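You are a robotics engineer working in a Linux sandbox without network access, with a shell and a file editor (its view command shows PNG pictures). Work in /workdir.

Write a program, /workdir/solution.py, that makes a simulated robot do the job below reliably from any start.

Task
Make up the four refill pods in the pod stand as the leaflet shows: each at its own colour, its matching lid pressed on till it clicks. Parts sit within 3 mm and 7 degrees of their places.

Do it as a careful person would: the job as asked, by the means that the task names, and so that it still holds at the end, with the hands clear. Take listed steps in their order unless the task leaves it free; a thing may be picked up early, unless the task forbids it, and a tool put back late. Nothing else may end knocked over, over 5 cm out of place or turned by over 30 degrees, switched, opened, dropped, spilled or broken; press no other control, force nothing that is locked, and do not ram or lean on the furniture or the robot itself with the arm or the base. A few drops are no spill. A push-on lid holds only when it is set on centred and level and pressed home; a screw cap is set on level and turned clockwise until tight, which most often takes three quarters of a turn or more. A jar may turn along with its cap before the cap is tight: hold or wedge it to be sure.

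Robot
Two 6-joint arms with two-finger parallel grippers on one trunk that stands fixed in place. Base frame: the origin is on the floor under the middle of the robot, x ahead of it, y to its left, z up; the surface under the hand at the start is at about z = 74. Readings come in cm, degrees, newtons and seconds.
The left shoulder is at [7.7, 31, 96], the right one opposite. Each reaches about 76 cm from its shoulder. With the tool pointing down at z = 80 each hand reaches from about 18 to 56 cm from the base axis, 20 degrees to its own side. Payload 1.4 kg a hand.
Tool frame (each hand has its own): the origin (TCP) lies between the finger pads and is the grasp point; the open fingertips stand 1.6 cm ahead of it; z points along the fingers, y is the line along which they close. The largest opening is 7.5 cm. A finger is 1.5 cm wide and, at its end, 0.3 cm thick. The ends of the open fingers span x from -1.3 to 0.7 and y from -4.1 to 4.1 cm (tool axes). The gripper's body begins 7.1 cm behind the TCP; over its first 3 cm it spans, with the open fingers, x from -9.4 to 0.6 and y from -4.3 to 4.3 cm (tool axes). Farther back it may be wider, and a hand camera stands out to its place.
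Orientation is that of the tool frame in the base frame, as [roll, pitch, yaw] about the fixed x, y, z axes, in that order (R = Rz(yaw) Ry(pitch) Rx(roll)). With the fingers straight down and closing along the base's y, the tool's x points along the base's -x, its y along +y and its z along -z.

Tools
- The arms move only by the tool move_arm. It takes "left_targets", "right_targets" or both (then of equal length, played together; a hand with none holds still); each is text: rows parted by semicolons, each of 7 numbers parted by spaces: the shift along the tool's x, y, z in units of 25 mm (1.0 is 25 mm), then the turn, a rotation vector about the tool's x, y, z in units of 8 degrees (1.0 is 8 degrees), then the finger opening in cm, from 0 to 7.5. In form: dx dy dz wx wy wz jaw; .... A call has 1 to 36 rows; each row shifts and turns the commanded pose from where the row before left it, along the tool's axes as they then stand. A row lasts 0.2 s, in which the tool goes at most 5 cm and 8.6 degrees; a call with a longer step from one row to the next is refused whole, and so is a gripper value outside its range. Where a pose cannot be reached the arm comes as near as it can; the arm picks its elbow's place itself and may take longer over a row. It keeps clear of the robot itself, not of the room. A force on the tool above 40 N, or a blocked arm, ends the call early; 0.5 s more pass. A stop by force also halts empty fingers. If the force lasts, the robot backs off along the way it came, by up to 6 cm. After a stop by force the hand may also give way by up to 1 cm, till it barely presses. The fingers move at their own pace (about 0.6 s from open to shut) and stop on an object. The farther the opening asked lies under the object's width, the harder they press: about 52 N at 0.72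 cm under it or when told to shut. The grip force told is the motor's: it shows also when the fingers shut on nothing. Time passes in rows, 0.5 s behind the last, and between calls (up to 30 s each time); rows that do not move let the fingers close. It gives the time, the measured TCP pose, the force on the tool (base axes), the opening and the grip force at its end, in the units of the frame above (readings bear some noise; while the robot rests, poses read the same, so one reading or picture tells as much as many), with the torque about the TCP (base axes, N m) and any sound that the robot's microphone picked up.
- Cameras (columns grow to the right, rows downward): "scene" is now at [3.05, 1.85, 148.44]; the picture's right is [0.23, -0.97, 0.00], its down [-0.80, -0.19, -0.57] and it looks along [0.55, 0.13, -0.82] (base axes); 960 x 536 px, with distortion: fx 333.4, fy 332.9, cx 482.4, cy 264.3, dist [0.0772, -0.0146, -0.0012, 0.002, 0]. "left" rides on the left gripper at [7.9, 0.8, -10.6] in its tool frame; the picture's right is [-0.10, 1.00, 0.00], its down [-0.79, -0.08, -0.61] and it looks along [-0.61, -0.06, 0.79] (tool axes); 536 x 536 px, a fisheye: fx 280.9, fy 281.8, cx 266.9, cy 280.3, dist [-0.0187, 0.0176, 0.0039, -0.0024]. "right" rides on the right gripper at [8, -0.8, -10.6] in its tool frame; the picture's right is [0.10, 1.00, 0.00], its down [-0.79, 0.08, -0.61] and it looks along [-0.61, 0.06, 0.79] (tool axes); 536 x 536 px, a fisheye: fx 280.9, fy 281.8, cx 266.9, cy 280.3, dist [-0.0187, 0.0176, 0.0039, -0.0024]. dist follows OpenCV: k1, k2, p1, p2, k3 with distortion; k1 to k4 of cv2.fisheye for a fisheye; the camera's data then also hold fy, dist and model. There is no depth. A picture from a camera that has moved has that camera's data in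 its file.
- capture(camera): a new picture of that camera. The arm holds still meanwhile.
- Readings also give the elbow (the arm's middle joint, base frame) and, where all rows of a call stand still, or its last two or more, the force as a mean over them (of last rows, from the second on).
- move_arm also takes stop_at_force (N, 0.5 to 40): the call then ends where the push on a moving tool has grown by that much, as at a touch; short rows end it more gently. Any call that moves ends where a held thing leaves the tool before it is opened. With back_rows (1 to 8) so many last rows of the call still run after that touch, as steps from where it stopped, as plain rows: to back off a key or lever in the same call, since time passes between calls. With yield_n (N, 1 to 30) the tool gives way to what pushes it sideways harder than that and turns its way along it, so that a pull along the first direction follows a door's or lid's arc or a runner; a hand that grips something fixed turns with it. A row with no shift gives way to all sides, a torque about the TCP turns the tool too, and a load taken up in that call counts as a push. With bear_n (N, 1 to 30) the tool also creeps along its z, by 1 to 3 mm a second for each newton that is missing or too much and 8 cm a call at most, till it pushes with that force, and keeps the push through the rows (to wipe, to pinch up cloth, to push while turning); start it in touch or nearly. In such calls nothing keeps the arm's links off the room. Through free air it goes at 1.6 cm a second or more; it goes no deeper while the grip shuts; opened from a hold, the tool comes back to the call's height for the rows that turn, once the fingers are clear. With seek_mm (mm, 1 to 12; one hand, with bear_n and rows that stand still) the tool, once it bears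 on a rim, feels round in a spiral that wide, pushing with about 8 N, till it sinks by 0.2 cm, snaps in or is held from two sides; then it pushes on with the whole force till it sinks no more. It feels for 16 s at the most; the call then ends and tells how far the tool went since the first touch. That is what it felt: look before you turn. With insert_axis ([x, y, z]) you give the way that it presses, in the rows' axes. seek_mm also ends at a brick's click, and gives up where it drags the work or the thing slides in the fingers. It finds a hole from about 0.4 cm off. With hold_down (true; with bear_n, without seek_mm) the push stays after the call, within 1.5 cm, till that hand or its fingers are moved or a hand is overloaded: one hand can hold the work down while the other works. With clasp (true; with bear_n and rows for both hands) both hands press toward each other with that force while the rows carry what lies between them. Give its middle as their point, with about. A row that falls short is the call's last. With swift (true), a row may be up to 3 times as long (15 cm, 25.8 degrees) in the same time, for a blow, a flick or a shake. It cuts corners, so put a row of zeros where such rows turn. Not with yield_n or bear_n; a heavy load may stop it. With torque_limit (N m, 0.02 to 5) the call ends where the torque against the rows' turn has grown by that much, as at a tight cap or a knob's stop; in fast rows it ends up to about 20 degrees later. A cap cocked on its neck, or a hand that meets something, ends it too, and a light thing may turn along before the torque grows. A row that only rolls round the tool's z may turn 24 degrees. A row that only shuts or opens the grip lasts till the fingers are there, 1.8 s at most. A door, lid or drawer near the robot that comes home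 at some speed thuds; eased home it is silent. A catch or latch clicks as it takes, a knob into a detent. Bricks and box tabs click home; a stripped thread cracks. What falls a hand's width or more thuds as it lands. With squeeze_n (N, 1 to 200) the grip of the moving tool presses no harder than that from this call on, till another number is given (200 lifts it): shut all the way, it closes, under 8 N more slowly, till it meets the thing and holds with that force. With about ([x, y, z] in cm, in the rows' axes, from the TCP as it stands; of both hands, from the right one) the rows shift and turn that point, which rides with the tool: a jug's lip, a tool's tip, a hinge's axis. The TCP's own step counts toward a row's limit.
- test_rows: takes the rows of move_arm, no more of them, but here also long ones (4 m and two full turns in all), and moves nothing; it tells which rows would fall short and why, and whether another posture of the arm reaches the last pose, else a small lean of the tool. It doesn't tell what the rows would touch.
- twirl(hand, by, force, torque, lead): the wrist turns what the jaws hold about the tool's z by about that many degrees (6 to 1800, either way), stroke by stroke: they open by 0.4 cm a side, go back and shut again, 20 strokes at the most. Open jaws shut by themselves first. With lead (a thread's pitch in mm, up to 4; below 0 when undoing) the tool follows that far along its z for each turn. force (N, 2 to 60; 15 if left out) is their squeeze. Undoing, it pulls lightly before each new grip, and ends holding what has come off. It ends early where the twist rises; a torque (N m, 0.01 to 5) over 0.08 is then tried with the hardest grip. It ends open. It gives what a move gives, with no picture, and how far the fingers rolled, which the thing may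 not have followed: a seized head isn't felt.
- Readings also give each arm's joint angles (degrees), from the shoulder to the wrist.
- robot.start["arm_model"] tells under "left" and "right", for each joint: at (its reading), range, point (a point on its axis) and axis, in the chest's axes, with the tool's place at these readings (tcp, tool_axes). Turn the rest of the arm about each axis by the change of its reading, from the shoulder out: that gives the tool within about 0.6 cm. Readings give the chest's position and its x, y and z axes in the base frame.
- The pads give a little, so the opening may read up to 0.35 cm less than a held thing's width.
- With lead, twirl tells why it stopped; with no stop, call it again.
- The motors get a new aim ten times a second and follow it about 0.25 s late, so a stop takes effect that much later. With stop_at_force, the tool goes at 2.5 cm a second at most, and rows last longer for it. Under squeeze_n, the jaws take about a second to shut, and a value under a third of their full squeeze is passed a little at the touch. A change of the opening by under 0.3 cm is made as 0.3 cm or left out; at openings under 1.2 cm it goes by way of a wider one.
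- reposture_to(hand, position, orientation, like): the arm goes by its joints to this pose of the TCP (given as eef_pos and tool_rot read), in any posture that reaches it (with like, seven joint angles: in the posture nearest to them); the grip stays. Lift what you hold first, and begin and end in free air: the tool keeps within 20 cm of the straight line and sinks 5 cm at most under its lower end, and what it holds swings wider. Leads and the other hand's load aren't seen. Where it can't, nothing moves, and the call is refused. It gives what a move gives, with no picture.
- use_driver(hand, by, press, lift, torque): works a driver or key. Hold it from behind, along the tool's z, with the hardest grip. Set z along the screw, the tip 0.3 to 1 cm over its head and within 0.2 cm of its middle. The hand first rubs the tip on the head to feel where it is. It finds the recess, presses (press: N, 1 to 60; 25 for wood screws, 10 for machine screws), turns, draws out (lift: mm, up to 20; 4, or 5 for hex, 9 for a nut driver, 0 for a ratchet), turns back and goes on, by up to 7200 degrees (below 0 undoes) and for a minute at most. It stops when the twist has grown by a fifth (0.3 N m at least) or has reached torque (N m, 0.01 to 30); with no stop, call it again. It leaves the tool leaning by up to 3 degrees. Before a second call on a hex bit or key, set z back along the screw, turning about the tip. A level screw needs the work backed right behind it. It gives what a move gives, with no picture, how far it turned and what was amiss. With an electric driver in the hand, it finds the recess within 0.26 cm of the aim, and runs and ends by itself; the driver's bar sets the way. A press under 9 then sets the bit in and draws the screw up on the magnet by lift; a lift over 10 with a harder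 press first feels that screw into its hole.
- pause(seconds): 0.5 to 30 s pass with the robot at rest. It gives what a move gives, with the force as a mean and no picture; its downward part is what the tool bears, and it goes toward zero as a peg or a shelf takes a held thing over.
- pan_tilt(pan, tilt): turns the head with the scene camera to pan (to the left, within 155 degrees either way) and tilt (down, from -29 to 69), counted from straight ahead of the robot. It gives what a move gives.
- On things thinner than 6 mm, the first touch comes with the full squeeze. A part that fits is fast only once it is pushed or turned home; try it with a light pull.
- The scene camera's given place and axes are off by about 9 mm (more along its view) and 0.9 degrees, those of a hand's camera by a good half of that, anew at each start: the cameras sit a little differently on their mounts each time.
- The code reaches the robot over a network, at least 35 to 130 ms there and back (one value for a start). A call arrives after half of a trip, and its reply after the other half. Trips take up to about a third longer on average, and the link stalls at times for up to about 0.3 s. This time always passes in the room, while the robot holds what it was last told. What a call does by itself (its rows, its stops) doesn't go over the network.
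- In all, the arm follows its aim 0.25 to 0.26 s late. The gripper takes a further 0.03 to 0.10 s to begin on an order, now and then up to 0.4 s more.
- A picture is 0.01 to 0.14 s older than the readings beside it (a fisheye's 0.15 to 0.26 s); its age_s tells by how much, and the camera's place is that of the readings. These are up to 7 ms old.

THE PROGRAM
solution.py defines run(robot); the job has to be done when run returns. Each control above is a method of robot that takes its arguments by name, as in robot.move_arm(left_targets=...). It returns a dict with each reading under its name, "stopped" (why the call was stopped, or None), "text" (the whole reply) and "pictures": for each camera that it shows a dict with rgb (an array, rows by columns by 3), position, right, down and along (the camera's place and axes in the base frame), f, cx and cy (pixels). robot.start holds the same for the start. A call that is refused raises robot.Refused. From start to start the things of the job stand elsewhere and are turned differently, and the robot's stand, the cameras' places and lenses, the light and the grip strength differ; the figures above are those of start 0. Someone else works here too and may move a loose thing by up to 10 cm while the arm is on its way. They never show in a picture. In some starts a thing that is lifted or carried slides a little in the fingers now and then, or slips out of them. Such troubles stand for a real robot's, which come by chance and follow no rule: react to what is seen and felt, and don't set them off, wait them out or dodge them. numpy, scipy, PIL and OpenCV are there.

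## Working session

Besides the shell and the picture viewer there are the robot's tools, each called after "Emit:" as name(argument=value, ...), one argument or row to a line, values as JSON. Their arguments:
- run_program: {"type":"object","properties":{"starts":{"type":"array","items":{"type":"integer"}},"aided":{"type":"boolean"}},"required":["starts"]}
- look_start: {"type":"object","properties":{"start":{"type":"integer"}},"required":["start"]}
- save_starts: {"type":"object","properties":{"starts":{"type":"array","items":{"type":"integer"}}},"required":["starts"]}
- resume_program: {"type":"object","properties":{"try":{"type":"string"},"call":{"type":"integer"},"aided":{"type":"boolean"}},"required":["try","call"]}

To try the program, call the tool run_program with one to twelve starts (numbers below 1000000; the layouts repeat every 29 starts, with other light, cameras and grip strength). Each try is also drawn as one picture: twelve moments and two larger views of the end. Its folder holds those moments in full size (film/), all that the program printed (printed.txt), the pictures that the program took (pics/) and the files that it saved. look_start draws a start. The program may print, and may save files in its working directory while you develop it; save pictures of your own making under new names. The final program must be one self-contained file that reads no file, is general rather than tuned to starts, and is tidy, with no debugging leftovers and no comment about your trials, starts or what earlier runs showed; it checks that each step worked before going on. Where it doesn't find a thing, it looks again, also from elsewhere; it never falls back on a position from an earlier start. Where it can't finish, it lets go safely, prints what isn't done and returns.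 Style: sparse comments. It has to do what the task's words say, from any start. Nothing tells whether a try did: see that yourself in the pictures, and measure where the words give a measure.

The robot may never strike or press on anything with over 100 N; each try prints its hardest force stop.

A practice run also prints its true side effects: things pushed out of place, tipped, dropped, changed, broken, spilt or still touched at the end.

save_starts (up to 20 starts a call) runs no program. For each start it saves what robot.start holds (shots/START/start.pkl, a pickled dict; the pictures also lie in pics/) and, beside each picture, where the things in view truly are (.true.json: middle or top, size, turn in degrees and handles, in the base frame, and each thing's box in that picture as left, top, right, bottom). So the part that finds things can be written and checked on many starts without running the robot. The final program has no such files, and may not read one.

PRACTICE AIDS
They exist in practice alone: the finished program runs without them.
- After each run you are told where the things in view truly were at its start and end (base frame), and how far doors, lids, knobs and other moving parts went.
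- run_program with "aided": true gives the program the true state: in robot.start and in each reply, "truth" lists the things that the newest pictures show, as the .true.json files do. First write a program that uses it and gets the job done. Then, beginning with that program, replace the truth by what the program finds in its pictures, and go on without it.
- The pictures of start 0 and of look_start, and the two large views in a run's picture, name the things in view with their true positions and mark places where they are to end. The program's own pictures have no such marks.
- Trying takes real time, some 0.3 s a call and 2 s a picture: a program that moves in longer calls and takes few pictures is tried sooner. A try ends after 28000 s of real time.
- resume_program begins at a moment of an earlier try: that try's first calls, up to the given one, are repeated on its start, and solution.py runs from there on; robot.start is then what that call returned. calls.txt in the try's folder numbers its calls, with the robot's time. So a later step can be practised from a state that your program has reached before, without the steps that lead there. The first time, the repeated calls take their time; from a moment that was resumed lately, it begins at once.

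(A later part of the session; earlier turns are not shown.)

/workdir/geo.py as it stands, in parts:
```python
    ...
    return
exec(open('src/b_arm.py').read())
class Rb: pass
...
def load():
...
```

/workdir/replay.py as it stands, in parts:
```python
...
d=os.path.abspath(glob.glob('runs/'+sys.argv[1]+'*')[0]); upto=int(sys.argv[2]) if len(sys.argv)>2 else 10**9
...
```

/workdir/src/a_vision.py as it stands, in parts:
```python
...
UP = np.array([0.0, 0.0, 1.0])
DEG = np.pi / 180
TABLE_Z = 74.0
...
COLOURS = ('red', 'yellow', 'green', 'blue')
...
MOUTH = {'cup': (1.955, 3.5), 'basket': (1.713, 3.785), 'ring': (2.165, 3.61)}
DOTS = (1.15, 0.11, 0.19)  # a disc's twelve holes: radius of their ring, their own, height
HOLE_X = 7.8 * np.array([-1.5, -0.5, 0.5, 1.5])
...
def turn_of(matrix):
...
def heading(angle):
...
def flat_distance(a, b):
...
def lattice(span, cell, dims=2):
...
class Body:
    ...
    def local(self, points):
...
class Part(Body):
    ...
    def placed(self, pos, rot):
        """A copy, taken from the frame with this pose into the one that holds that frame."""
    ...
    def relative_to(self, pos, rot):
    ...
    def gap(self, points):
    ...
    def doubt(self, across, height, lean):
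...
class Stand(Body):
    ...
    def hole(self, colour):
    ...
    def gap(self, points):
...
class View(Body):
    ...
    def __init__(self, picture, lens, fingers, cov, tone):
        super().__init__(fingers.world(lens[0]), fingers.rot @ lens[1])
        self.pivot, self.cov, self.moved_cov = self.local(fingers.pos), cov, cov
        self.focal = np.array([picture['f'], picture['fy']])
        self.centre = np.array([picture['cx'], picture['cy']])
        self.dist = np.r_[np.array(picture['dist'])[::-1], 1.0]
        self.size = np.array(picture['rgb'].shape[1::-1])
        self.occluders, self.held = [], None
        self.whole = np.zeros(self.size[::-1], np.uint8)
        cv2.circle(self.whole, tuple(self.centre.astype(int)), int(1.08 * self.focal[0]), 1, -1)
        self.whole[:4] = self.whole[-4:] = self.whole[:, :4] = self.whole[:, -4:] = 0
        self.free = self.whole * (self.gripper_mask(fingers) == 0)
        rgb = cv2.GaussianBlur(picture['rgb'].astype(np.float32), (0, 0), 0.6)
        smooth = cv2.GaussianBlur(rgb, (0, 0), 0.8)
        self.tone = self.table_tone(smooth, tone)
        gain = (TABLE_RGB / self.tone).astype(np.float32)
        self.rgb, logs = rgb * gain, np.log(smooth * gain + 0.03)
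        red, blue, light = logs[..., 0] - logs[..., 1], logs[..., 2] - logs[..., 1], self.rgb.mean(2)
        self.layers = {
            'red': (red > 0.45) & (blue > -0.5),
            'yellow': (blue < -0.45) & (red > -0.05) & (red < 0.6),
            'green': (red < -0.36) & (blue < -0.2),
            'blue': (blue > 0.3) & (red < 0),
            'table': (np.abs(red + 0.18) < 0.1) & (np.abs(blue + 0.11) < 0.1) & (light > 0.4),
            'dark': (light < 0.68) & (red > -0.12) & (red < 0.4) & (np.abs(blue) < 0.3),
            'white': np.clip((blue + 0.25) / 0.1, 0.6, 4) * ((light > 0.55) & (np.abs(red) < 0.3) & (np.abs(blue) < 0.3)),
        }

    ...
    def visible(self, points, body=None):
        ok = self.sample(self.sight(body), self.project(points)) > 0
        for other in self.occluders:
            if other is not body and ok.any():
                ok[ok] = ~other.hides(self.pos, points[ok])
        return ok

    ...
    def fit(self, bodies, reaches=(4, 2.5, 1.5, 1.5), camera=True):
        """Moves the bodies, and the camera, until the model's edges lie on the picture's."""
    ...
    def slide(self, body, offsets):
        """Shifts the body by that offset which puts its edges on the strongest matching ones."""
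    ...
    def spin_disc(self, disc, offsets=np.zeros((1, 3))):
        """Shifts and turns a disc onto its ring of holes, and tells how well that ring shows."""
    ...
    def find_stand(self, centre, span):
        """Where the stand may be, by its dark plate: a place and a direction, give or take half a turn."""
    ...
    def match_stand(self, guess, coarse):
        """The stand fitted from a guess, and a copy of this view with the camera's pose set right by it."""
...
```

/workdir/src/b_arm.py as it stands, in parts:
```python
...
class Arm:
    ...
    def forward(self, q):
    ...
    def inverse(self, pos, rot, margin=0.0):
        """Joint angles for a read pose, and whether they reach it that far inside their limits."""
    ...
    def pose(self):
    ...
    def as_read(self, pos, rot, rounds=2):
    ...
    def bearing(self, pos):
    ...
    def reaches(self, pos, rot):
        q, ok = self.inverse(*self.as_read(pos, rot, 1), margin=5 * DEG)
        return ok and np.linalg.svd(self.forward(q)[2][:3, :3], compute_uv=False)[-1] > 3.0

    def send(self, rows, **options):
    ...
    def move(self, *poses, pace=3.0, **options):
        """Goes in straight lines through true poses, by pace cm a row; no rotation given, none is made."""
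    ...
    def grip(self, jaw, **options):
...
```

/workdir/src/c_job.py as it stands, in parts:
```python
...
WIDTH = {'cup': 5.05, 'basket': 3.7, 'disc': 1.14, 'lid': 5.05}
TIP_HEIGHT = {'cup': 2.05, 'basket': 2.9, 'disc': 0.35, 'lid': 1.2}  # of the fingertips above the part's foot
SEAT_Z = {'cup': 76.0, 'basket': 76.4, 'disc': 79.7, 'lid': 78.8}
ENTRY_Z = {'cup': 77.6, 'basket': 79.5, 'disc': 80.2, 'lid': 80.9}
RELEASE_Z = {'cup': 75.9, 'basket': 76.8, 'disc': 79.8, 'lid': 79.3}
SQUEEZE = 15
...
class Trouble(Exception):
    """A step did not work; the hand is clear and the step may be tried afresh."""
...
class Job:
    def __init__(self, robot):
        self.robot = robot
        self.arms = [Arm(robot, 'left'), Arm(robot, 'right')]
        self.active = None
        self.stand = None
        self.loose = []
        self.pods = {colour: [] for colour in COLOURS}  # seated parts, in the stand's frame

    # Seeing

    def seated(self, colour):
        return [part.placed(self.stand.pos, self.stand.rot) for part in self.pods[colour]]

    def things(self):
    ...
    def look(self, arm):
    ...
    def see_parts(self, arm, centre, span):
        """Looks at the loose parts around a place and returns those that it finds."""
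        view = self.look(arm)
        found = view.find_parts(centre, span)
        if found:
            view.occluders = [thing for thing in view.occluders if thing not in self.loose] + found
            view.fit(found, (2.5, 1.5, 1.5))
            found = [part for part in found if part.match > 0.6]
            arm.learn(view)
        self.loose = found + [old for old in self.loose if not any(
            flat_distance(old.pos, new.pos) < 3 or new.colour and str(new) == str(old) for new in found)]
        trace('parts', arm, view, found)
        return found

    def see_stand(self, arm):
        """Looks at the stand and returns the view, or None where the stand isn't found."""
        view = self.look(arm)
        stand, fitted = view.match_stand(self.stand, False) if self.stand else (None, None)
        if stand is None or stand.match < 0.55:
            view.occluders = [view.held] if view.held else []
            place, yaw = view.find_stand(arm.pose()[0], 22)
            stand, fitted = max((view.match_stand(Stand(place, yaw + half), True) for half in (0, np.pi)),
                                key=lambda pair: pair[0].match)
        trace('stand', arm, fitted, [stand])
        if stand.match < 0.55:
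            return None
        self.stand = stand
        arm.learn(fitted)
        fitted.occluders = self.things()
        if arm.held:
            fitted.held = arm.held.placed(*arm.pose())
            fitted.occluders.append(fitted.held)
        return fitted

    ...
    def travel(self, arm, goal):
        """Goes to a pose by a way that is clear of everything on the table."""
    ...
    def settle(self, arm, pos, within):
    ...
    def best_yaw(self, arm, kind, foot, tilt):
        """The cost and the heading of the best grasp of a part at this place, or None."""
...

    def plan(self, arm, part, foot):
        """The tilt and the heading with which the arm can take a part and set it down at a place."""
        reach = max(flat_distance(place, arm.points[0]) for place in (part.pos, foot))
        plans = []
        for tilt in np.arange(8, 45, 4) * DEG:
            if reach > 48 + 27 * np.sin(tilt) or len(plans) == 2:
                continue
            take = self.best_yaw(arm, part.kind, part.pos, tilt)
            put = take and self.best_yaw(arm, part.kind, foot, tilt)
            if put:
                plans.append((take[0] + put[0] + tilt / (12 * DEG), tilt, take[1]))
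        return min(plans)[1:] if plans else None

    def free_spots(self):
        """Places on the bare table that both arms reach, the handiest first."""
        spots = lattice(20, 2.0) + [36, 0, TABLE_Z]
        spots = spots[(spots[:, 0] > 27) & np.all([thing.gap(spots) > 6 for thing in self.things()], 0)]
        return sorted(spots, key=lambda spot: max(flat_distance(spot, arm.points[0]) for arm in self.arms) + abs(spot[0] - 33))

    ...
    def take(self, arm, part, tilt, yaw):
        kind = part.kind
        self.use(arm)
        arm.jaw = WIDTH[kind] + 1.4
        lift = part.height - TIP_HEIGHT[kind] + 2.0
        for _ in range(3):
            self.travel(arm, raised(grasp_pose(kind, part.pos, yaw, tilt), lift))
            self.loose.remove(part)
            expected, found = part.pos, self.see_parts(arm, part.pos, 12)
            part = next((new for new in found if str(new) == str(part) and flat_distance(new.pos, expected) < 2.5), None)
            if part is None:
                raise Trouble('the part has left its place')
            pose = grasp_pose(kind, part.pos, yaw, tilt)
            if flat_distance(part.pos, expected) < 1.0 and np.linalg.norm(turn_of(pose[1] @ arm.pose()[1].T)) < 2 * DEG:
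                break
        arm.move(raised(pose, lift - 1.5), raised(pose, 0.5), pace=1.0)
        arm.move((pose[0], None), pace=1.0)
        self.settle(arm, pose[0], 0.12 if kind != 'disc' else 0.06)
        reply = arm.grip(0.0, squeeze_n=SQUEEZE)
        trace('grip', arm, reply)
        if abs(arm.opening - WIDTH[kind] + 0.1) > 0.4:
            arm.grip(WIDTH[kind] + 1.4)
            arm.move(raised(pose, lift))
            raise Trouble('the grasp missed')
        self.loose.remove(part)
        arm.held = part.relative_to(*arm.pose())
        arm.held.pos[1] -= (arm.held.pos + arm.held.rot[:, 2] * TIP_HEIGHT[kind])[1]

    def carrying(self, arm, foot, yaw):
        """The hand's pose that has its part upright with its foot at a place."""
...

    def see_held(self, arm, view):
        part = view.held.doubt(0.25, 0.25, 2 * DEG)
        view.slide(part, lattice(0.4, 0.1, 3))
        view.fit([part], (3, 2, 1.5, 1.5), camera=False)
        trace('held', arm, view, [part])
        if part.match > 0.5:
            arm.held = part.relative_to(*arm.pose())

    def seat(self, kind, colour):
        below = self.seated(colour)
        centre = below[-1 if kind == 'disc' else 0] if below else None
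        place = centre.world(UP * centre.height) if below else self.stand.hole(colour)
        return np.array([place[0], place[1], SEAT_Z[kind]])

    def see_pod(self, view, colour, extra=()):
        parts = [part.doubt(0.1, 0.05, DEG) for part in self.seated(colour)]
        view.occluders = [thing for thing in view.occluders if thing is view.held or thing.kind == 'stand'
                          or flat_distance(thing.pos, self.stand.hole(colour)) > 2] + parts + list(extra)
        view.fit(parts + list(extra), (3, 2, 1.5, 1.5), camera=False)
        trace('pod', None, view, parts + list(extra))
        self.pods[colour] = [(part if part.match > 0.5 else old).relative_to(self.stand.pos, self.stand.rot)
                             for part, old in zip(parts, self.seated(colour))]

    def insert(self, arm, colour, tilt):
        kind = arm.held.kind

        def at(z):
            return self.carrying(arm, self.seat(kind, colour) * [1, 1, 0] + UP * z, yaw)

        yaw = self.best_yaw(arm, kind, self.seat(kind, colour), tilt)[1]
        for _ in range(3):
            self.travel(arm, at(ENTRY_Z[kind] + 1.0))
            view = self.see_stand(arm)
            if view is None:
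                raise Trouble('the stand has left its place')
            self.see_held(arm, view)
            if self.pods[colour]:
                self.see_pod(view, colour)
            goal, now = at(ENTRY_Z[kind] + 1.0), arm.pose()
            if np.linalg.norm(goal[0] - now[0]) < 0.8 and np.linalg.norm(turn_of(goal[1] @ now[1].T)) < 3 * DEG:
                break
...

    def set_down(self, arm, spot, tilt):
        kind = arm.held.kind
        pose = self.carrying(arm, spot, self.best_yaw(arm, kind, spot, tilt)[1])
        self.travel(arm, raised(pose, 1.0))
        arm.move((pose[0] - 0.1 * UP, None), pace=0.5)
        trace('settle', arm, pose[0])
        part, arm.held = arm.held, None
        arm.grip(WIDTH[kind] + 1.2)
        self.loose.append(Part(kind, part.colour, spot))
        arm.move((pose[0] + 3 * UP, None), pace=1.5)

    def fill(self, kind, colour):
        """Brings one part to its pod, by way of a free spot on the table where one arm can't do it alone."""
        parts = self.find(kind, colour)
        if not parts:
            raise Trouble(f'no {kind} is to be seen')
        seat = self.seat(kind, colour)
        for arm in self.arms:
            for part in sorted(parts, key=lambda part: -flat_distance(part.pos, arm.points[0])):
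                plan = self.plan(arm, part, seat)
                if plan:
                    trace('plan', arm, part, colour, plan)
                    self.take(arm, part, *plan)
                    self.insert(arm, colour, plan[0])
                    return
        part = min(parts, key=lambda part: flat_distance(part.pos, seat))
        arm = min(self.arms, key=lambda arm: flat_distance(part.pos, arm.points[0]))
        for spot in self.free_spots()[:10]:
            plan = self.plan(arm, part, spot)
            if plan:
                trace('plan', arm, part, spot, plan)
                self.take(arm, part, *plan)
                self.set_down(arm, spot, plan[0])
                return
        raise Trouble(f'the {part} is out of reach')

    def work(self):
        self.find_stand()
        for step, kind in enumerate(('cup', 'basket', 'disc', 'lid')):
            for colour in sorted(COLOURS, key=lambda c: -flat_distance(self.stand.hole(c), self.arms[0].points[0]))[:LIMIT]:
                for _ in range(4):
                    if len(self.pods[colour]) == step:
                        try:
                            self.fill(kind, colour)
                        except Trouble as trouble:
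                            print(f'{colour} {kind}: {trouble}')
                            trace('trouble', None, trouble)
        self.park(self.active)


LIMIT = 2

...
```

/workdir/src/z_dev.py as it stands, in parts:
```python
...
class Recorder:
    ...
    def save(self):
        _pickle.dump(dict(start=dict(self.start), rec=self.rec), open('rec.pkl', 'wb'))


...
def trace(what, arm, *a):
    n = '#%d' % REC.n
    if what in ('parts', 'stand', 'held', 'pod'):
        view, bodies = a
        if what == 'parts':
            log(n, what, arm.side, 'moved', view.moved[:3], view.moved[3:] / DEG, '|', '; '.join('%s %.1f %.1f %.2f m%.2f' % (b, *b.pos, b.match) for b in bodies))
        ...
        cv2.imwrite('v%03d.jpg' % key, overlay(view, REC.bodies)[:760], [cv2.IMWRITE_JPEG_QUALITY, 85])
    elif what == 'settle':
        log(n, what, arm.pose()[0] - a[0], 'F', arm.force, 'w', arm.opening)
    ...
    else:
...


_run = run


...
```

```bash
cd /workdir; python3 - <<'E'
s=open('src/a_vision.py').read()
s=s.replace("DOTS = (1.15, 0.11, 0.19)","DOTS = (1.126, 0.108, 0.19)")
s=s.replace('''        self.occluders, self.held = [], None
''','''        self.occluders, self.held = [], None
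        self.closing, self.opening = lens[1][1], fingers.opening
''')
s=s.replace('''        for other in self.occluders:
            if other is not body and ok.any():
''','''        if body is not None and body is self.held and body.kind in ('cup', 'lid'):
            ok &= np.abs((self.local(points) - self.pivot) @ self.closing) < self.opening / 2 - 0.15
        for other in self.occluders:
            if other is not body and ok.any():
''')
open('src/a_vision.py','w').write(s)

s=open('src/b_arm.py').read()
s=s.replace('''        q, ok = self.inverse(*self.as_read(pos, rot, 1), margin=5 * DEG)
        return ok and np.linalg.svd(self.forward(q)[2][:3, :3], compute_uv=False)[-1] > 3.0
''','''        farther = pos + 1.3 * heading(self.bearing(pos))
        q, ok = self.inverse(*self.as_read(farther, rot, 1), margin=5 * DEG)
        return ok and np.linalg.svd(self.forward(q)[2][:3, :3], compute_uv=False)[-1] > 2.0
''')
open('src/b_arm.py','w').write(s)

s=open('src/c_job.py').read()
s=s.replace("SEAT_Z = {'cup': 76.0, 'basket': 76.4, 'disc': 79.7, 'lid': 78.8}","SEAT_Z = {'cup': 76.03, 'basket': 76.32, 'disc': 79.48, 'lid': 78.85}")
s=s.replace("ENTRY_Z = {'cup': 77.6, 'basket': 79.5, 'disc': 80.2, 'lid': 80.9}","ENTRY_Z = {'cup': 77.6, 'basket': 79.55, 'disc': 80.1, 'lid': 80.1}")
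s=s.replace("RELEASE_Z = {'cup': 75.9, 'basket': 76.8, 'disc': 79.8, 'lid': 79.3}","RELEASE_Z = {'cup': 76.0, 'basket': 76.8, 'disc': 79.5, 'lid': 78.85}")
s=s.replace("self.pods = {colour: [] for colour in COLOURS}  # seated parts, in the stand's frame","self.pods = {colour: [] for colour in COLOURS}  # seated parts, in the stand's frame\n        self.closed = set()\n        self.visited = []")
s=s.replace('''        return [part.placed(self.stand.pos, self.stand.rot) for part in self.pods[colour]]
''','''        parts = [part.placed(self.stand.pos, self.stand.rot) for part in self.pods[colour]]
        for part in parts:
            part.seated, part.filled = True, part is not parts[-1]
        return parts
''')
s=s.replace('''        view = self.look(arm)
        stand, fitted = view.match_stand(self.stand, False) if self.stand else (None, None)
''','''        view, taken = self.look(arm), [colour for colour in COLOURS if self.pods[colour]]
        stand, fitted = view.match_stand(Stand(self.stand.pos, self.stand.yaw(), taken), False) if self.stand else (None, None)
''').replace("Stand(place, yaw + half), True","Stand(place, yaw + half, taken), True")
a=s.index('    def see_held'); b=s.index('    def set_down')
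s=s[:a]+'''    def see_held(self, arm, view):
        """Measures how the part lies in the hand; it may have slid since it was taken."""
        fits = []
        for slid in (False, True):
            view.occluders.remove(view.held)
            part = view.held = arm.held.placed(*arm.pose())
            part.doubt(0.4, 0.4, 6 * DEG) if slid else part.doubt(0.06, 0.06, 0.7 * DEG)
            view.occluders.append(part)
            offsets = lattice(0.8 if slid else 0.2, 0.05) @ view.rot.T
            if slid:
                view.slide(part, offsets)
            if part.kind == 'disc':
                view.spin_disc(part, lattice(0.15, 0.05) @ view.rot.T)
            view.fit([part], (4, 3, 2, 1.5, 1.5) if slid else (3, 2, 1.5, 1.5), camera=False)
            trace('held', arm, view, [part])
            fits.append((part.match - 0.12 * slid, part))
        match, part = max(fits, key=lambda fit: fit[0])
        view.occluders.remove(view.held)
        view.held = part
        view.occluders.append(part)
        if match > 0.45:
            arm.held = part.relative_to(*arm.pose())

    def seat(self, kind, colour):
        below = self.seated(colour)
        place = below[1 if kind == 'disc' else 0].pos if below else self.stand.hole(colour)
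        return np.array([place[0], place[1], SEAT_Z[kind]])

    def see_pod(self, view, colour):
        """Measures the cup and the basket that sit at a colour."""
        parts = self.seated(colour)
        view.occluders = [thing for thing in view.occluders if thing is view.held or thing.kind == 'stand'
                          or flat_distance(thing.pos, self.stand.hole(colour)) > 2] + parts
        view.fit([part.doubt(0.06, 0.02, 0) for part in parts[:2]], (3, 2, 1.5, 1.5), camera=False)
        trace('pod', None, view, parts[:2])
        for k, part in enumerate(parts[:2]):
            if part.match > 0.6 and part.seen > 12:
                self.pods[colour][k] = part.relative_to(self.stand.pos, self.stand.rot)

    def see_seated(self, view, kind, colour):
        """Fits a part that should now be in its seat."""
        part = Part(kind, colour if kind in ('cup', 'lid') else None, self.seat(kind, colour))
        part.seated = True
        view.occluders.append(part.doubt(0.1, 0.1, 2 * DEG))
        if kind == 'disc':
            trace('dots', None, view.spin_disc(part, lattice(0.2, 0.05)))
        view.fit([part], (3, 2, 1.5, 1.5), camera=False)
        trace('pod', None, view, [part])
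        return Part(kind, part.colour, [*part.pos[:2], SEAT_Z[kind]])

    def insert(self, arm, colour, tilt):
        kind = arm.held.kind

        def at(z):
            return self.carrying(arm, self.seat(kind, colour) * [1, 1, 0] + UP * z, yaw)

        yaw = self.best_yaw(arm, kind, self.seat(kind, colour), tilt)[1]
        hover = ENTRY_Z[kind] + (1.5 if kind == 'lid' else 1.0)
        for _ in range(3):
            self.travel(arm, at(hover))
            view = self.see_stand(arm)
            if view is None:
                raise Trouble('the stand has left its place')
            self.see_held(arm, view)
            if self.pods[colour]:
                self.see_pod(view, colour)
            goal, now = at(hover), arm.pose()
            if np.linalg.norm(goal[0] - now[0]) < 0.8 and np.linalg.norm(turn_of(goal[1] @ now[1].T)) < 3 * DEG:
                break
        entry = at(ENTRY_Z[kind] + 0.2)
        arm.move(entry, pace=1.0)
        self.settle(arm, entry[0], 0.1 if kind == 'cup' else 0.05)
        down = at(RELEASE_Z[kind])
        if entry[0][2] - down[0][2] > 1.2:
            arm.move((down[0] + 0.6 * UP, None), pace=0.6)
            trace('settle', arm, down[0] + 0.6 * UP)
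        arm.move((down[0], None), pace=0.6)
        trace('settle', arm, down[0])
        arm.held = None
        arm.grip(WIDTH[kind] + (0.7 if kind == 'disc' else 1.2))
        arm.move((down[0] + 3.5 * UP, None), pace=1.5)
        view = self.see_stand(arm)
        part = self.see_seated(view, kind, colour)
        self.pods[colour].append(part.relative_to(self.stand.pos, self.stand.rot))
        if kind == 'lid':
            self.press(arm, colour)

    def press(self, arm, colour):
        """Presses a lid home with the shut fingertips."""
        lid = self.seated(colour)[-1]
        rot = arm.pose()[1]
        touch = self.seat('lid', colour) + UP * lid.height - rot @ [0.55, 0, 1.6]
        arm.grip(0.0)
        arm.move((touch + 0.4 * UP, None), pace=1.0)
        self.settle(arm, touch + 0.4 * UP, 0.1)
        for depth in (0.7, 0.2, 0.2, 0.2, 0.2, 0.2, 0.2, 0.2):
            reply = arm.move((arm.pose()[0] - depth * UP, None), pace=0.25)
            trace('settle', arm, touch)
            if 'click' in reply['text'] or arm.force[2] > 32:
                break
        arm.move((touch + 4 * UP, None), pace=1.5)
        arm.grip(6.0)
        self.see_seated(self.see_stand(arm), 'lid', colour) if self.pods[colour].pop() else 0
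        self.pods[colour].append(lid.relative_to(self.stand.pos, self.stand.rot))

'''+s[b:]
s=s.replace('''    def plan(self, arm, part, foot):''','''    def plan(self, arm, part, foot, steepest=45 * DEG):''').replace("np.arange(8, 45, 4) * DEG","np.arange(8 * DEG, steepest, 4 * DEG)")
s=s.replace('''        for arm in self.arms:
            for part in sorted(parts, key=lambda part: -flat_distance(part.pos, arm.points[0])):
                plan = self.plan(arm, part, seat)
''','''        trace('checkpoint', None, self)
        arms = sorted(self.arms, key=lambda arm: flat_distance(seat, arm.points[0]))
        steepest = 45 * DEG
        if kind in ('disc', 'lid'):
            steepest = max(21 * DEG, self.plan(arms[0], Part(kind, colour, seat), seat)[0] + 5 * DEG)
        for arm in arms:
            for part in sorted(parts, key=lambda part: -flat_distance(part.pos, arm.points[0])):
                plan = self.plan(arm, part, seat, steepest)
''')
s=s.replace('''        spots = spots[(spots[:, 0] > 27) & np.all([thing.gap(spots) > 6 for thing in self.things()], 0)]''','''        spots = spots[(spots[:, 0] > 27) & np.all([thing.gap(spots) > 6 for thing in self.things() + self.visited], 0)]''')
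s=s.replace('''        self.loose.remove(part)
        arm.held = part''','''        self.loose.remove(part)
        if part.pos[2] > TABLE_Z + 0.2:
            self.visited.append(part)
        arm.held = part''')
s=s.replace("        self.find_stand()\n","        if not self.stand:\n            self.find_stand()\n").replace("LIMIT = 2","LIMIT = 4")
open('src/c_job.py','w').write(s)

s=open('src/z_dev.py').read()
s=s.replace('''    elif what == 'settle':''','''    elif what == 'checkpoint':
        _pickle.dump(freeze(a[0], {}), open('ck%03d.pkl' % (REC.n + REC.base), 'wb'))
    elif what == 'settle':''')
s=s.replace('''_run = run
''','''def freeze(o, memo):
    if isinstance(o, (Job, Arm, Body)):
        if id(o) not in memo:
            memo[id(o)] = d = {'__c': type(o).__name__}
            d.update({k: freeze(v, memo) for k, v in vars(o).items() if k != 'robot'})
        return memo[id(o)]
    if isinstance(o, dict):
        return {k: freeze(v, memo) for k, v in o.items()}
    return type(o)(freeze(v, memo) for v in o) if isinstance(o, (list, tuple)) else o


def thaw(o, memo, robot):
    if isinstance(o, dict) and '__c' in o:
        if id(o) not in memo:
            memo[id(o)] = x = object.__new__(globals()[o['__c']])
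            x.__dict__.update({k: thaw(v, memo, robot) for k, v in o.items() if k != '__c'})
            if o['__c'] in ('Job', 'Arm'):
                x.robot = robot
        return memo[id(o)]
    if isinstance(o, dict):
        return {k: thaw(v, memo, robot) for k, v in o.items()}
    return type(o)(thaw(v, memo, robot) for v in o) if isinstance(o, (list, tuple)) else o


def _run(robot):
    robot.base = 0
    if RESUME:
        robot.base = int(RESUME[-7:-4])
        job = thaw(_pickle.load(open(RESUME, 'rb')), {}, robot)
        for k, v in NEW_FIELDS.items():
            job.__dict__.setdefault(k, v)
        job.work()
    else:
        Job(robot).work()


NEW_FIELDS = {}
RESUME = ''
''')
open('src/z_dev.py','w').write(s)
E
cat > mk.sh <<'E'
#!/bin/sh
# mk.sh [checkpoint] : dev build
cat src/a_vision.py src/b_arm.py src/c_job.py src/z_dev.py > solution.py
[ -n "$1" ] && echo "RESUME = '/workdir/$1'" >> solution.py
exit 0
E
./mk.sh; python3 replay.py 008 2>&1 | tail -3; grep -E 'held|pod|DOTS' tmp/rp/debug.txt | cut -c1-170
```

```text
                                                      ~~~~~~~~~~~~~~~~~~~~~~~~~~~~~~~~~~~~~~~~~^^^^^^^^^^
TypeError: 'NoneType' object is not subscriptable
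```

```bash
cd /workdir; cut -c1-200 tmp/rp/debug.txt | tail -22
```

```text
    self.fill(kind, colour)
    ~~~~~~~~~^^^^^^^^^^^^^^
  File "/workdir/solution.py", line 1067, in fill
    parts = self.find(kind, colour)
  File "/workdir/solution.py", line 840, in find
    self.see_parts(arm, self.survey(arm, x, y), 20)
    ~~~~~~~~~~~~~~^^^^^^^^^^^^^^^^^^^^^^^^^^^^^^^^^
  File "/workdir/solution.py", line 781, in see_parts
    view = self.look(arm)
  File "/workdir/solution.py", line 772, in look
    view = arm.look()
  File "/workdir/solution.py", line 694, in look
    picture = self.robot.capture(camera=self.side)['pictures'][self.side]
              ~~~~~~~~~~~~~~~~~~^^^^^^^^^^^^^^^^^^
  File "/workdir/solution.py", line 1136, in call
    r = getattr(self._r, name)(**k)
  File "/workdir/replay.py", line 12, in call
    if r.get('pictures'): r['pictures']={c:dict(p,rgb=cv2.imread(f'{d}/pics/{s.n:03d}_{c}.png')[...,::-1].copy()) for c,p in r['pictures'].items()}
                                                      ~~~~~~~~~~~~~~~~~~~~~~~~~~~~~~~~~~~~~~~~~^^^^^^^^^^
TypeError: 'NoneType' object is not subscriptable

calls 4 wall 2.91 cpu 3.71
```

```bash
cd /workdir; ls runs/008_start3/pics | head -20 | tr '\n' ' '; head -8 runs/008_start3/calls.txt | cut -c1-120; ls runs/008_start3/pics | wc -l; wc -l solution.py src/*
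```

```text
000_left.json 000_left.png 000_right.json 000_right.png 000_scene.json 000_scene.png 002_left.json 002_left.png 005_left.json 005_left.png 008_left.json 008_left.png 015_left.json 015_left.png 022_left.json 022_left.png 025_left.json 025_left.png 031_left.json 031_left.png 1 4.0 s move_arm
2 4.0 s capture
3 8.2 s move_arm
4 8.3 s capture
5 13.5 s move_arm
6 13.5 s capture
7 17.3 s move_arm
8 18.3 s move_arm
62
  1253 solution.py
   561 src/a_vision.py
   151 src/b_arm.py
   402 src/c_job.py
   139 src/z_dev.py
  2506 total
```

```bash
cd /workdir; cat > replay.py <<'E'
"""replay.py RUN [upto]: runs the current solution.py against the recorded replies; output in tmp/rp."""
import sys,os,pickle,cv2,shutil,glob
d=os.path.abspath(glob.glob('runs/'+sys.argv[1]+'*')[0]); upto=int(sys.argv[2]) if len(sys.argv)>2 else 10**9
L=pickle.load(open(d+'/rec.pkl','rb')); src=open('solution.py').read(); rec=L['rec'][:upto]
pics=sorted([p for p in glob.glob(d+'/pics/*.png') if not os.path.basename(p).startswith('000')],key=lambda p:int(os.path.basename(p).split('_')[0]))
caps=[i for i,r in enumerate(rec) if r[2].get('pictures')]; pics=pics[len(pics)-sum(1 for r in L['rec'] if r[2].get('pictures')):]
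def typ(name,k):
    if name!='move_arm': return name
    t=k.get('left_targets') or k.get('right_targets')
    return 'grip' if all(float(v)==0 for r in t.split(';') for v in r.split()[:6]) else 'move'
class End(BaseException): pass
class Rob:
    Refused=type('Refused',(Exception,),{}); start=L['start']; n=0; last=None
    def __getattr__(s,name):
        def call(**k):
            t=typ(name,k)
            if s.n<len(rec) and t=='move' and typ(*rec[s.n][:2])!='move':
                G['REC'].n=s.n; return s.last
            while s.n<len(rec) and typ(*rec[s.n][:2])!=t: s.n+=1
            if s.n>=len(rec): print('replay ends'); raise End
            r=dict(rec[s.n][2])
            if r.get('pictures'): r['pictures']={c:dict(p,rgb=cv2.imread(pics[caps.index(s.n)])[...,::-1].copy()) for c,p in r['pictures'].items()}
            else: s.last=r
            s.n+=1; G['REC'].n=s.n
            return r
        return call
shutil.rmtree('tmp/rp',ignore_errors=True); os.makedirs('tmp/rp'); os.chdir('tmp/rp')
G={}; exec(compile(src+'\n'+os.environ.get('EXTRA',''),'/workdir/solution.py','exec'),G)
try: G['run'](Rob())
except End: pass
E
EXTRA='LIMIT=2' python3 replay.py 008 98 2>&1 | tail -3; grep -E 'held|pod|DOTS|PLAN|stand' tmp/rp/debug.txt | cut -c1-170
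```

```text
    raise Trouble(f'the {arm.side} hand did not get to its place')
Trouble: the left hand did not get to its place

#2 stand [47.79 14.67 74.  ] -100.33 m 0.97 516 moved [-0.15  0.16 -0.02] [-0.73  1.03  0.63]
#4 PLAN left blue cup [56.71 56.24 74.38] -> blue tilt 28.0 swing 0.0 t None
#7 PLAN left blue cup [56.44 56.69 74.44] -> blue tilt 24.0 swing 0.0 t 17.3
#8 PLAN left blue cup [56.44 56.69 74.44] -> blue tilt 24.0 swing 0.0 t 18.3
#8 PLAN left blue cup [56.44 56.69 74.44] -> blue tilt 24.0 swing 0.0 t 18.3
#8 PLAN left green cup [50.65 47.68 74.42] -> green tilt 8.0 swing 0.0 t 18.3
#8 PLAN left green cup [50.65 47.68 74.42] -> green tilt 8.0 swing 0.0 t 18.3
#8 PLAN left green cup [50.65 47.68 74.42] -> green tilt 8.0 swing 0.0 t 18.3
#8 PLAN left green cup [50.65 47.68 74.42] -> green tilt 8.0 swing 0.0 t 18.3
```

```bash
cd /workdir; python3 - <<'E'
s=open('src/z_dev.py').read()
s=s.replace('''def _run(robot):
''','''_look = Job.look


def _look_hook(self, arm):
    REC.states[REC.n + 1] = freeze(self, {}), arm.side
    return _look(self, arm)


Job.look = _look_hook


def _run(robot):
    robot.states = {}
''').replace("rec=self.rec)","rec=self.rec, states=self.states)")
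open('src/z_dev.py','w').write(s)
E
./mk.sh
```

```text
(no output)
```

Emit:
run_program(
  starts=[4,16],
  aided=true,
)

```text
start 4: the program ran to its end; ended at 978 s after 508 calls; force stops 0; side effects: none; picture: runs/009_start4/film.png
truly, at the start (base frame, cm): pod stand middle [43.4, 10.1, 75.8], turned -154.0 degrees; pod cup middle [52.8, 31.3, 76.1], turned -2.0 degrees; coffee basket middle [45.8, 48.3, 76.3], turned -79.0 degrees; spreader disc middle [43.5, -12.1, 75.0], turned 0.0 degrees; pod cup middle [45.9, 54.3, 76.1], turned -2.0 degrees; coffee basket middle [45.2, 31.5, 76.3], turned -2.0 degrees; spreader disc middle [43.5, -27.3, 75.0], turned 0.0 degrees; pod cup middle [45.4, 39.1, 76.1], turned -2.0 degrees; coffee basket middle [53.5, 54.1, 76.3], turned -2.0 degrees; spreader disc middle [51.1, -19.7, 75.0], turned 0.0 degrees; pod cup middle [53.2, 46.5, 76.1], turned -2.0 degrees; coffee basket middle [53.0, 38.9, 76.3], turned -2.0 degrees; spreader disc middle [51.1, -34.9, 75.0], turned 0.0 degrees; pod lid middle [43.5, -34.9, 75.6], turned 0.0 degrees; pod lid middle [51.1, -12.1, 75.6], turned 0.0 degrees; pod lid middle [43.5, -19.7, 75.6], turned 0.0 degrees
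truly, at the end (base frame, cm): pod stand middle [43.4, 10.1, 75.8], turned -154.0 degrees; pod cup middle [53.9, 15.3, 77.7], turned -19.0 degrees; coffee basket middle [39.9, 8.5, 78.2], turned -132.0 degrees; pod cup middle [46.9, 11.8, 77.7], turned -82.0 degrees; coffee basket middle [32.9, 5.0, 78.2], turned -47.0 degrees; spreader disc middle [28.1, -30.2, 74.6], turned -8.0 degrees; pod cup middle [39.9, 8.4, 77.7], turned -42.0 degrees; pod cup middle [32.9, 5.0, 77.7], turned -65.0 degrees; spreader disc middle [40.0, 8.4, 80.1], turned 76.0 degrees; pod lid middle [53.9, 15.3, 80.1], turned 81.0 degrees; pod lid middle [46.9, 11.8, 80.0], turned 41.0 degrees; pod lid middle [29.0, -21.8, 75.2], turned 10.0 degrees; pod lid middle [51.1, -27.3, 75.6], turned 0.0 degrees; pod lid tray middle [47.3, -23.5, 74.6], turned -90.0 degrees; pod tray middle [49.3, 42.8, 74.6], turned -92.0 degrees
green disc: the stand has left its place
green disc: the stand has left its place
blue disc: no disc is to be seen
blue disc: no disc is to be seen
blue disc: no disc is to be seen
blue disc: no disc is to be seen
green lid: the stand has left its place
green lid: no lid is to be seen
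green lid: the part has left its place
green lid: the part has left its place

start 16: the program ran to its end; ended at 646 s after 378 calls; force stops 0; side effects: none; picture: runs/009_start16/film.png
truly, at the start (base frame, cm): pod stand middle [49.2, 15.5, 75.8], turned -88.0 degrees; pod cup middle [59.1, 39.4, 76.1], turned -3.0 degrees; coffee basket middle [52.3, 55.0, 76.3], turned -3.0 degrees; spreader disc middle [48.5, -7.1, 75.0], turned 0.0 degrees; pod cup middle [52.8, 62.6, 76.1], turned -3.0 degrees; coffee basket middle [51.5, 39.9, 76.3], turned -3.0 degrees; spreader disc middle [48.5, -22.3, 75.0], turned 0.0 degrees; pod cup middle [51.9, 47.4, 76.1], turned -3.0 degrees; coffee basket middle [60.3, 62.2, 76.3], turned -3.0 degrees; spreader disc middle [55.0, -15.8, 75.0], turned -89.0 degrees; pod cup middle [59.9, 54.6, 76.1], turned -3.0 degrees; coffee basket middle [59.5, 47.0, 76.3], turned -3.0 degrees; spreader disc middle [56.1, -29.9, 75.0], turned 0.0 degrees; pod lid middle [48.5, -29.9, 75.6], turned 0.0 degrees; pod lid middle [56.1, -7.1, 75.6], turned 0.0 degrees; pod lid middle [48.5, -14.7, 75.6], turned 0.0 degrees
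truly, at the end (base frame, cm): pod stand middle [49.2, 15.5, 75.8], turned -88.0 degrees; pod cup middle [48.8, 27.1, 77.7], turned -18.0 degrees; pod cup middle [49.1, 19.3, 77.7], turned -52.0 degrees; pod cup middle [49.3, 11.5, 77.7], turned -48.0 degrees; pod cup middle [49.7, 3.8, 77.7], turned -62.0 degrees; pod lid middle [48.8, 27.1, 80.0], turned 92.0 degrees; pod lid middle [49.0, 19.3, 80.1], turned 52.0 degrees; pod lid middle [49.3, 11.5, 80.0], turned 53.0 degrees; pod lid middle [49.7, 3.8, 80.0], turned 28.0 degrees; pod lid tray middle [52.3, -18.5, 74.6], turned -90.0 degrees; pod tray middle [55.9, 51.0, 74.6], turned -93.0 degrees
```

```bash
cd /workdir; tail -1 runs/009*/debug.txt -q; grep -n -E 'TROUBLE|Error|^   #' runs/009*/debug.txt | cut -c1-220 | head -40
```

```text
runs/009_start16/debug.txt:221:   #243 ['heard: snap']
runs/009_start16/debug.txt:260:   #288 ['heard: snap']
runs/009_start16/debug.txt:286:   #321 ['heard: snap']
runs/009_start16/debug.txt:333:   #372 ['heard: snap']
runs/009_start4/debug.txt:165:#214 TROUBLE the stand has left its place
runs/009_start4/debug.txt:172:#221 TROUBLE the stand has left its place
runs/009_start4/debug.txt:199:#263 TROUBLE no disc is to be seen
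runs/009_start4/debug.txt:210:#289 TROUBLE no disc is to be seen
runs/009_start4/debug.txt:221:#315 TROUBLE no disc is to be seen
runs/009_start4/debug.txt:232:#341 TROUBLE no disc is to be seen
runs/009_start4/debug.txt:235:   #343 ['heard: thud']
runs/009_start4/debug.txt:261:   #377 ['heard: snap']
runs/009_start4/debug.txt:300:   #424 ['heard: snap']
runs/009_start4/debug.txt:312:#437 TROUBLE the stand has left its place
runs/009_start4/debug.txt:323:#462 TROUBLE no lid is to be seen
runs/009_start4/debug.txt:331:   #482 ['heard: thud', 'stopped in row 5 (right hand): the held thing left the tool; the commanded pose is now the measured one']
runs/009_start4/debug.txt:336:#485 TROUBLE the part has left its place
runs/009_start4/debug.txt:348:#507 TROUBLE the part has left its placetail: option used in invalid context -- 1
```

```bash
cd /workdir; for d in runs/009*; do tail -n1 $d/debug.txt; done; ls -l --time-style=full-iso runs/009*/rec.pkl; sed -n '196,335p' runs/009_start16/debug.txt | cut -c1-175 | grep -v -E 'stand|parts' | sed -n '1,75p'
```

```text
calls 378 wall 1003.19 cpu 101.02
calls 508 wall 1604.85 cpu 261.86
-rw-r--r-- 1 agent agent 5342834 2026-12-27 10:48:01.365176686 +0000 runs/009_start16/rec.pkl
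-rw-r--r-- 1 agent agent 6232780 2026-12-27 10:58:02.821197415 +0000 runs/009_start4/rec.pkl
#211 settle [-0.06  0.01  0.14] F [0.1 0.6 1.2] w 1.07
#214 DOTS 0.94
#214 pod disc [48.39 27.24 79.52] lean [-2.3   0.48] m 0.94 66 moved [ 0.1  -0.15  0.04] TRUE [49.0, 27.0] [79.5, 80.7] tilt 0

#214 PLAN right blue lid [ 56.11 -22.08  74.37] -> blue tilt 20.0 swing 0.0 t None
#219 settle [-0.01  0.03 -0.05] F [-0.7 -0.3  1.2] w 6.48
#220 grip 4.85 10.0
#222 held blue lid [49.28  4.07 81.67] lean [-0.43  0.26] m 0.76 38 moved [0.02 0.   0.02] TRUE [56.1, -7.1] [74.4, 76.7] tilt 0
#222 held blue lid [49.4   4.18 81.54] lean [-2.25 -0.04] m 0.87 39 moved [ 0.11  0.11 -0.11] TRUE [56.1, -7.1] [74.4, 76.7] tilt 0
#222 pod blue cup [49.6   3.92 76.01] lean [-0.01 -0.04] m 0.67 21 moved [-0.02 -0.09  0.  ] TRUE [49.7, 3.8] [76.0, 79.5] tilt 0
#222 pod basket [49.55  3.83 76.3 ] lean [-0.01 -0.03] m 0.57 30 moved [-0.12  0.01 -0.01] TRUE [49.6, 3.7] [76.3, 80.1] tilt 0
#228 settle [0.14 0.11 0.32] F [-3.1 -1.9  0.2] w 5.02
#229 settle [-0.07 -0.1  -0.12] F [1.2 1.1 0.7] w 5.02
#230 settle [ 0.   -0.05  0.25] F [-3.7 -2.5  2.9] w 5.02
#233 pod blue lid [49.49  3.78 79.2 ] lean [-0.39 -0.66] m 1.0 60 moved [-0.15 -0.18  0.35] TRUE [56.1, -7.1] [74.4, 76.7] tilt 0
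#237 settle [ 0.1  -0.   -0.07] F [3.1 1.6 1.8] w 0.0
#238 settle [0.09 0.   0.18] F [1.3 0.8 8.3] w 0.0
#239 settle [ 0.11 -0.01  0.13] F [ 0.6  0.7 10.8] w 0.0
#240 settle [0.11 0.04 0.08] F [-0.3  0.7 12. ] w 0.0
#241 settle [0.07 0.12 0.03] F [-3.  -1.7 12.2] w 0.0
#242 settle [ 0.12  0.11 -0.02] F [-0.9 -0.4 14.2] w 0.0
   #243 ['heard: snap']
#243 settle [ 0.06  0.04 -0.16] F [-1.4 -0.8 17.2] w 0.0
#244 settle [ 0.09  0.04 -0.2 ] F [-5.4 -3.5 17.8] w 0.0
#245 settle [ 0.09  0.01 -0.23] F [-2.2 -1.9 19.6] w 0.0
#248 pod blue lid [49.39  3.89 79.09] lean [-0.55 -0.64] m 1.0 60 moved [-0.12 -0.11  0.24] TRUE [56.1, -7.1] [74.4, 76.7] tilt 0

#248 PLAN right green lid [ 48.61 -14.45  74.47] -> [32.  8. 74.] tilt 8.0 swing 0.0 t None
#252 settle [-0.1  -0.05 -0.11] F [-1.4 -0.6  0.5] w 6.44
#253 grip 4.86 12.6
#255 settle [-0.12 -0.08  0.15] F [-2.2 -3.   6.4] w 4.86

#257 PLAN left green lid [32.  8. 74.] -> green tilt 8.0 swing 0.0 t 447.2
#264 settle [ 0.02 -0.   -0.02] F [ 0.4 -0.1  1. ] w 6.41
#265 grip 4.81 12.5
#267 held green lid [49.27 12.21 81.68] lean [ 0.04 -0.36] m 0.69 39 moved [ 0.07 -0.03 -0.09] TRUE [50.1, 12.2] [81.6, 84.0] tilt 0
#267 held green lid [49.49 12.12 81.47] lean [-4.13  0.79] m 0.83 41 moved [ 0.21 -0.1  -0.3 ] TRUE [50.1, 12.2] [81.6, 84.0] tilt 0
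#267 pod green cup [48.63 11.52 76.03] lean [ 0. -0.] m 0.67 18 moved [ 0.02 -0.06  0.  ] TRUE [49.4, 11.5] [76.0, 79.5] tilt 0
#267 pod basket [48.67 11.52 76.33] lean [0. 0.] m 0.5 32 moved [ 0.04 -0.04  0.  ] TRUE [49.5, 11.5] [76.3, 80.1] tilt 0
#269 held green lid [48.66 11.51 81.51] lean [-0.66 -0.08] m 0.54 41 moved [-0.01 -0.01  0.  ] TRUE [49.4, 11.7] [81.4, 84.2] tilt 3
#269 held green lid [48.58 11.55 81.59] lean [-7.74 -1.75] m 0.6 45 moved [-0.24  0.    0.08] TRUE [49.4, 11.7] [81.4, 84.2] tilt 3
#269 pod green cup [48.58 11.39 76.03] lean [ 0.01 -0.  ] m 0.93 14 moved [ 0.01 -0.04  0.  ] TRUE [49.4, 11.5] [76.0, 79.5] tilt 0
#269 pod basket [48.57 11.47 76.33] lean [ 0.01 -0.  ] m 0.0 0 moved [0. 0. 0.] TRUE [49.5, 11.5] [76.3, 80.1] tilt 0
#275 settle [-0.14  0.05 -0.13] F [ 1.3 -0.8 -0.1] w 5.02
#276 settle [ 0.03 -0.04  0.14] F [-2.4  1.1 -0.7] w 5.02
#277 settle [0.12 0.   0.03] F [-0.3 -0.2  0.5] w 5.02
#280 pod green lid [48.61 11.44 78.93] lean [-0.38  0.45] m 0.93 55 moved [-0.03 -0.01  0.08] TRUE [49.3, 11.5] [78.9, 81.3] tilt 0
#282 settle [-0.08 -0.01  0.02] F [-1.   1.1 -0.1] w 0.0
#283 settle [-0.08 -0.03  0.02] F [ 2.5 -1.7  9. ] w 0.0
#284 settle [-0.1  -0.01 -0.01] F [ 2.7 -1.4 10.3] w 0.0
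#285 settle [-0.11 -0.04 -0.08] F [ 1.1 -0.2 12.7] w 0.0
#286 settle [-0.15 -0.03 -0.14] F [ 3.3 -0.4 15.3] w 0.0
#287 settle [-0.15 -0.04 -0.18] F [-1.2  0.2 14.7] w 0.0
   #288 ['heard: snap']
#288 settle [-0.12 -0.06 -0.3 ] F [-0.1  0.1 17.7] w 0.0
#289 settle [-0.13 -0.06 -0.33] F [ 1.5 -0.6 18.5] w 0.0
#290 settle [-0.18 -0.03 -0.38] F [ 2.2 -0.4 22. ] w 0.0
#293 pod green lid [48.57 11.54 78.83] lean [-0.29  0.41] m 0.91 53 moved [-0.07 -0.   -0.02] TRUE [49.3, 11.5] [78.8, 81.2] tilt 0

#293 PLAN right yellow lid [56.16 -6.78 74.36] -> [32.  8. 74.] tilt 24.0 swing 0.0 t None
#298 settle [ 0.02 -0.04  0.02] F [-0.2  0.2  0.4] w 6.56
#299 grip 4.86 11.5
#301 settle [-0.03 -0.04  0.15] F [-2.8 -2.6  8.3] w 4.85

#303 PLAN left yellow lid [32.  8. 74.] -> yellow tilt 8.0 swing 0.0 t 525.0
#310 settle [-0.06  0.08 -0.08] F [-0.7 -0.8  0.5] w 6.41
#311 grip 4.91 9.8
#313 held yellow lid [48.23 19.34 81.79] lean [ 0.14 -0.26] m 0.85 39 moved [ 0.1  -0.03 -0.05] TRUE [49.0, 19.3] [81.7, 84.1] tilt 0
#313 held yellow lid [48.47 19.27 81.59] lean [-4.26  1.19] m 0.9 41 moved [ 0.24 -0.07 -0.25] TRUE [49.0, 19.3] [81.7, 84.1] tilt 0
#313 pod yellow cup [48.3  19.36 76.05] lean [-0. -0.] m 1.0 16 moved [-0.02  0.    0.  ] TRUE [49.1, 19.3] [76.0, 79.5] tilt 0
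#313 pod basket [48.4  19.28 76.31] lean [-0.  0.] m 0.0 6 moved [0. 0. 0.] TRUE [49.1, 19.3] [76.3, 80.1] tilt 0
#318 settle [0.03 0.01 0.08] F [-1.2  0.1 -0.4] w 5.07
#319 settle [ 0.02 -0.07  0.21] F [-0.1 -0.6  1. ] w 5.07
#320 settle [0.09 0.07 0.06] F [-0.4  0.   3.5] w 5.07
   #321 ['heard: snap']
```

```bash
cd /workdir; grep stand runs/009_start4/debug.txt | awk '{for(i=1;i<=NF;i++) if($i=="m") printf "%s:%s/%s ",$1,$(i+1),$(i+2)}'; echo; grep stand runs/009_start16/debug.txt | awk '{for(i=1;i<=NF;i++) if($i=="m") printf "%s:%s/%s ",$1,$(i+1),$(i+2)}'; echo; sed -n '158,166p;324,348p' runs/009_start4/debug.txt | cut -c1-190; cd runs/009_start4; python3 ../../tmp/sheet.py ../../tmp/a.png 3 0.55 v214.jpg v221.jpg v437.jpg v2{01,04}.jpg v485.jpg 2>&1 | tail -1; ls v2[0-2]*
```

```text
#2:0.96/506 #11:0.95/299 #17:0.75/333 #24:0.97/360 #32:0.82/401 #39:0.98/293 #41:0.97/291 #48:0.76/327 #55:1.0/204 #61:0.67/233 #68:0.95/93 #79:1.0/85 #87:0.98/129 #98:0.98/137 #106:0.99/146 #117:0.98/149 #124:1.0/149 #134:0.99/148 #159:0.99/94 #166:1.0/96 #191:0.98/132 #201:1.0/138 #214:0.35/145 #221:0.35/143 #232:0.99/151 #237:0.98/151 #361:0.99/97 #363:1.0/101 #374:0.95/109 #388:0.94/106 #406:1.0/132 #415:0.96/142 #429:0.96/140 #437:0.32/148 
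#2:0.96/510 #11:0.95/252 #17:0.79/277 #24:0.96/335 #31:0.79/384 #38:0.97/292 #44:0.81/313 #51:0.95/190 #57:0.7/221 #64:0.97/73 #66:0.99/76 #73:1.0/76 #80:1.0/112 #88:1.0/115 #95:1.0/148 #103:0.96/146 #110:0.97/149 #120:0.96/148 #130:0.91/139 #140:0.94/143 #159:0.99/128 #161:0.99/131 #167:0.99/135 #185:0.97/148 #190:0.99/149 #209:0.99/146 #214:0.95/152 #222:0.91/141 #233:0.9/142 #248:0.93/146 #267:0.98/127 #269:1.0/135 #280:0.96/145 #293:0.96/142 #313:0.99/137 #323:0.96/144 #336:0.97/148 #356:0.97/136 #358:0.96/136 #364:0.92/141 #377:0.92/146 
#201 pod disc [47.29 11.84 79.52] lean [-1.72  1.5 ] m 0.94 67 moved [ 0.11 -0.04  0.04] TRUE [47.1, 11.8] [79.5, 80.7] tilt 0

#201 PLAN right disc [ 51.26 -34.49  74.45] -> green tilt 12.0 swing 0.0 t None
#204 parts right moved [-0.01  0.02  0.09] [ 0.05 -0.2   0.02] | disc 43.1 -27.2 74.41 m0.98; red lid 43.3 -34.8 74.34 m0.95; disc 51.0 -34.6 74.36 m0.92; blue lid 50.7 -27.0 74.31 m0.79
#211 settle [ 0.05 -0.06 -0.02] F [ 3.1 -0.5  4.9] w 2.38
#212 grip 1.08 18.5
#214 stand [42.95 10.96 74.01] -152.51 m 0.35 145 moved [ 0.13  0.1  -0.38] [-0.18  0.02 -0.02]
#214 TROUBLE the stand has left its place

#465 parts right moved [ 0.   -0.    0.02] [ 0.   -0.02  0.  ] | blue lid 51.3 -26.7 74.34 m0.84
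#468 parts left moved [ 0. -0.  0.] [ 0. -0.  0.] | 
#470 parts left moved [ 0. -0.  0.] [-0. -0. -0.] | 
#472 parts left moved [-0.  0. -0.] [-0.  0.  0.] | 
#475 parts right moved [-0.01  0.   -0.01] [-0.05  0.01  0.03] | disc 40.4 13.8 74.40 m0.86; yellow lid 48.5 17.9 74.42 m0.77
#477 parts right moved [ 0.01 -0.    0.03] [ 0.08 -0.05 -0.01] | blue lid 50.9 -26.9 74.29 m0.88
#480 parts left moved [ 0. -0.  0.] [ 0. -0. -0.] | 
   #482 ['heard: thud', 'stopped in row 5 (right hand): the held thing left the tool; the commanded pose is now the measured one']
#483 parts right moved [-0.08 -0.05 -0.16] [ 0.25 -0.28  0.03] | disc 28.3 -29.7 74.23 m1.00; blue lid 51.7 -26.3 74.30 m0.95; green lid 29.7 -21.4 74.14 m0.71

#483 PLAN right green lid [ 29.69 -21.4   74.14] -> green tilt 12.0 swing 0.0 t None
#485 parts right moved [ 0.11  0.04 -0.13] [0.11 0.01 0.01] | disc 28.4 -29.6 74.17 m0.99
#485 TROUBLE the part has left its place
#487 parts right moved [ 0.   -0.    0.03] [-0.04 -0.03  0.  ] | blue lid 51.3 -26.9 74.31 m0.88
#490 parts left moved [ 0. -0. -0.] [-0. -0. -0.] | 
#492 parts left moved [ 0. -0. -0.] [ 0. -0. -0.] | 
#494 parts left moved [-0.  0. -0.] [-0.  0.  0.] | 
#497 parts right moved [-0.01 -0.01 -0.  ] [-0.04 -0.02  0.02] | yellow lid 48.2 18.0 74.41 m0.88
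#499 parts right moved [ 0.01 -0.    0.02] [ 0.03 -0.04 -0.01] | blue lid 50.8 -26.9 74.33 m0.86
#502 parts left moved [0. 0. 0.] [ 0. -0.  0.] | 
#505 parts right moved [-0.06 -0.03 -0.12] [ 0.15 -0.28  0.01] | disc 28.3 -29.8 74.18 m0.98; blue lid 51.7 -26.3 74.27 m0.92; green lid 28.9 -21.4 74.19 m0.85

#505 PLAN right green lid [ 28.95 -21.36  74.19] -> green tilt 12.0 swing 0.0 t None
#507 parts right moved [ 0.06  0.03 -0.09] [0.02 0.01 0.02] | disc 28.4 -29.6 74.13 m0.99
#507 TROUBLE the part has left its place
v201.jpg
v204.jpg
v214.jpg
v216.jpg
v221.jpg
v223.jpg
v226.jpg
```

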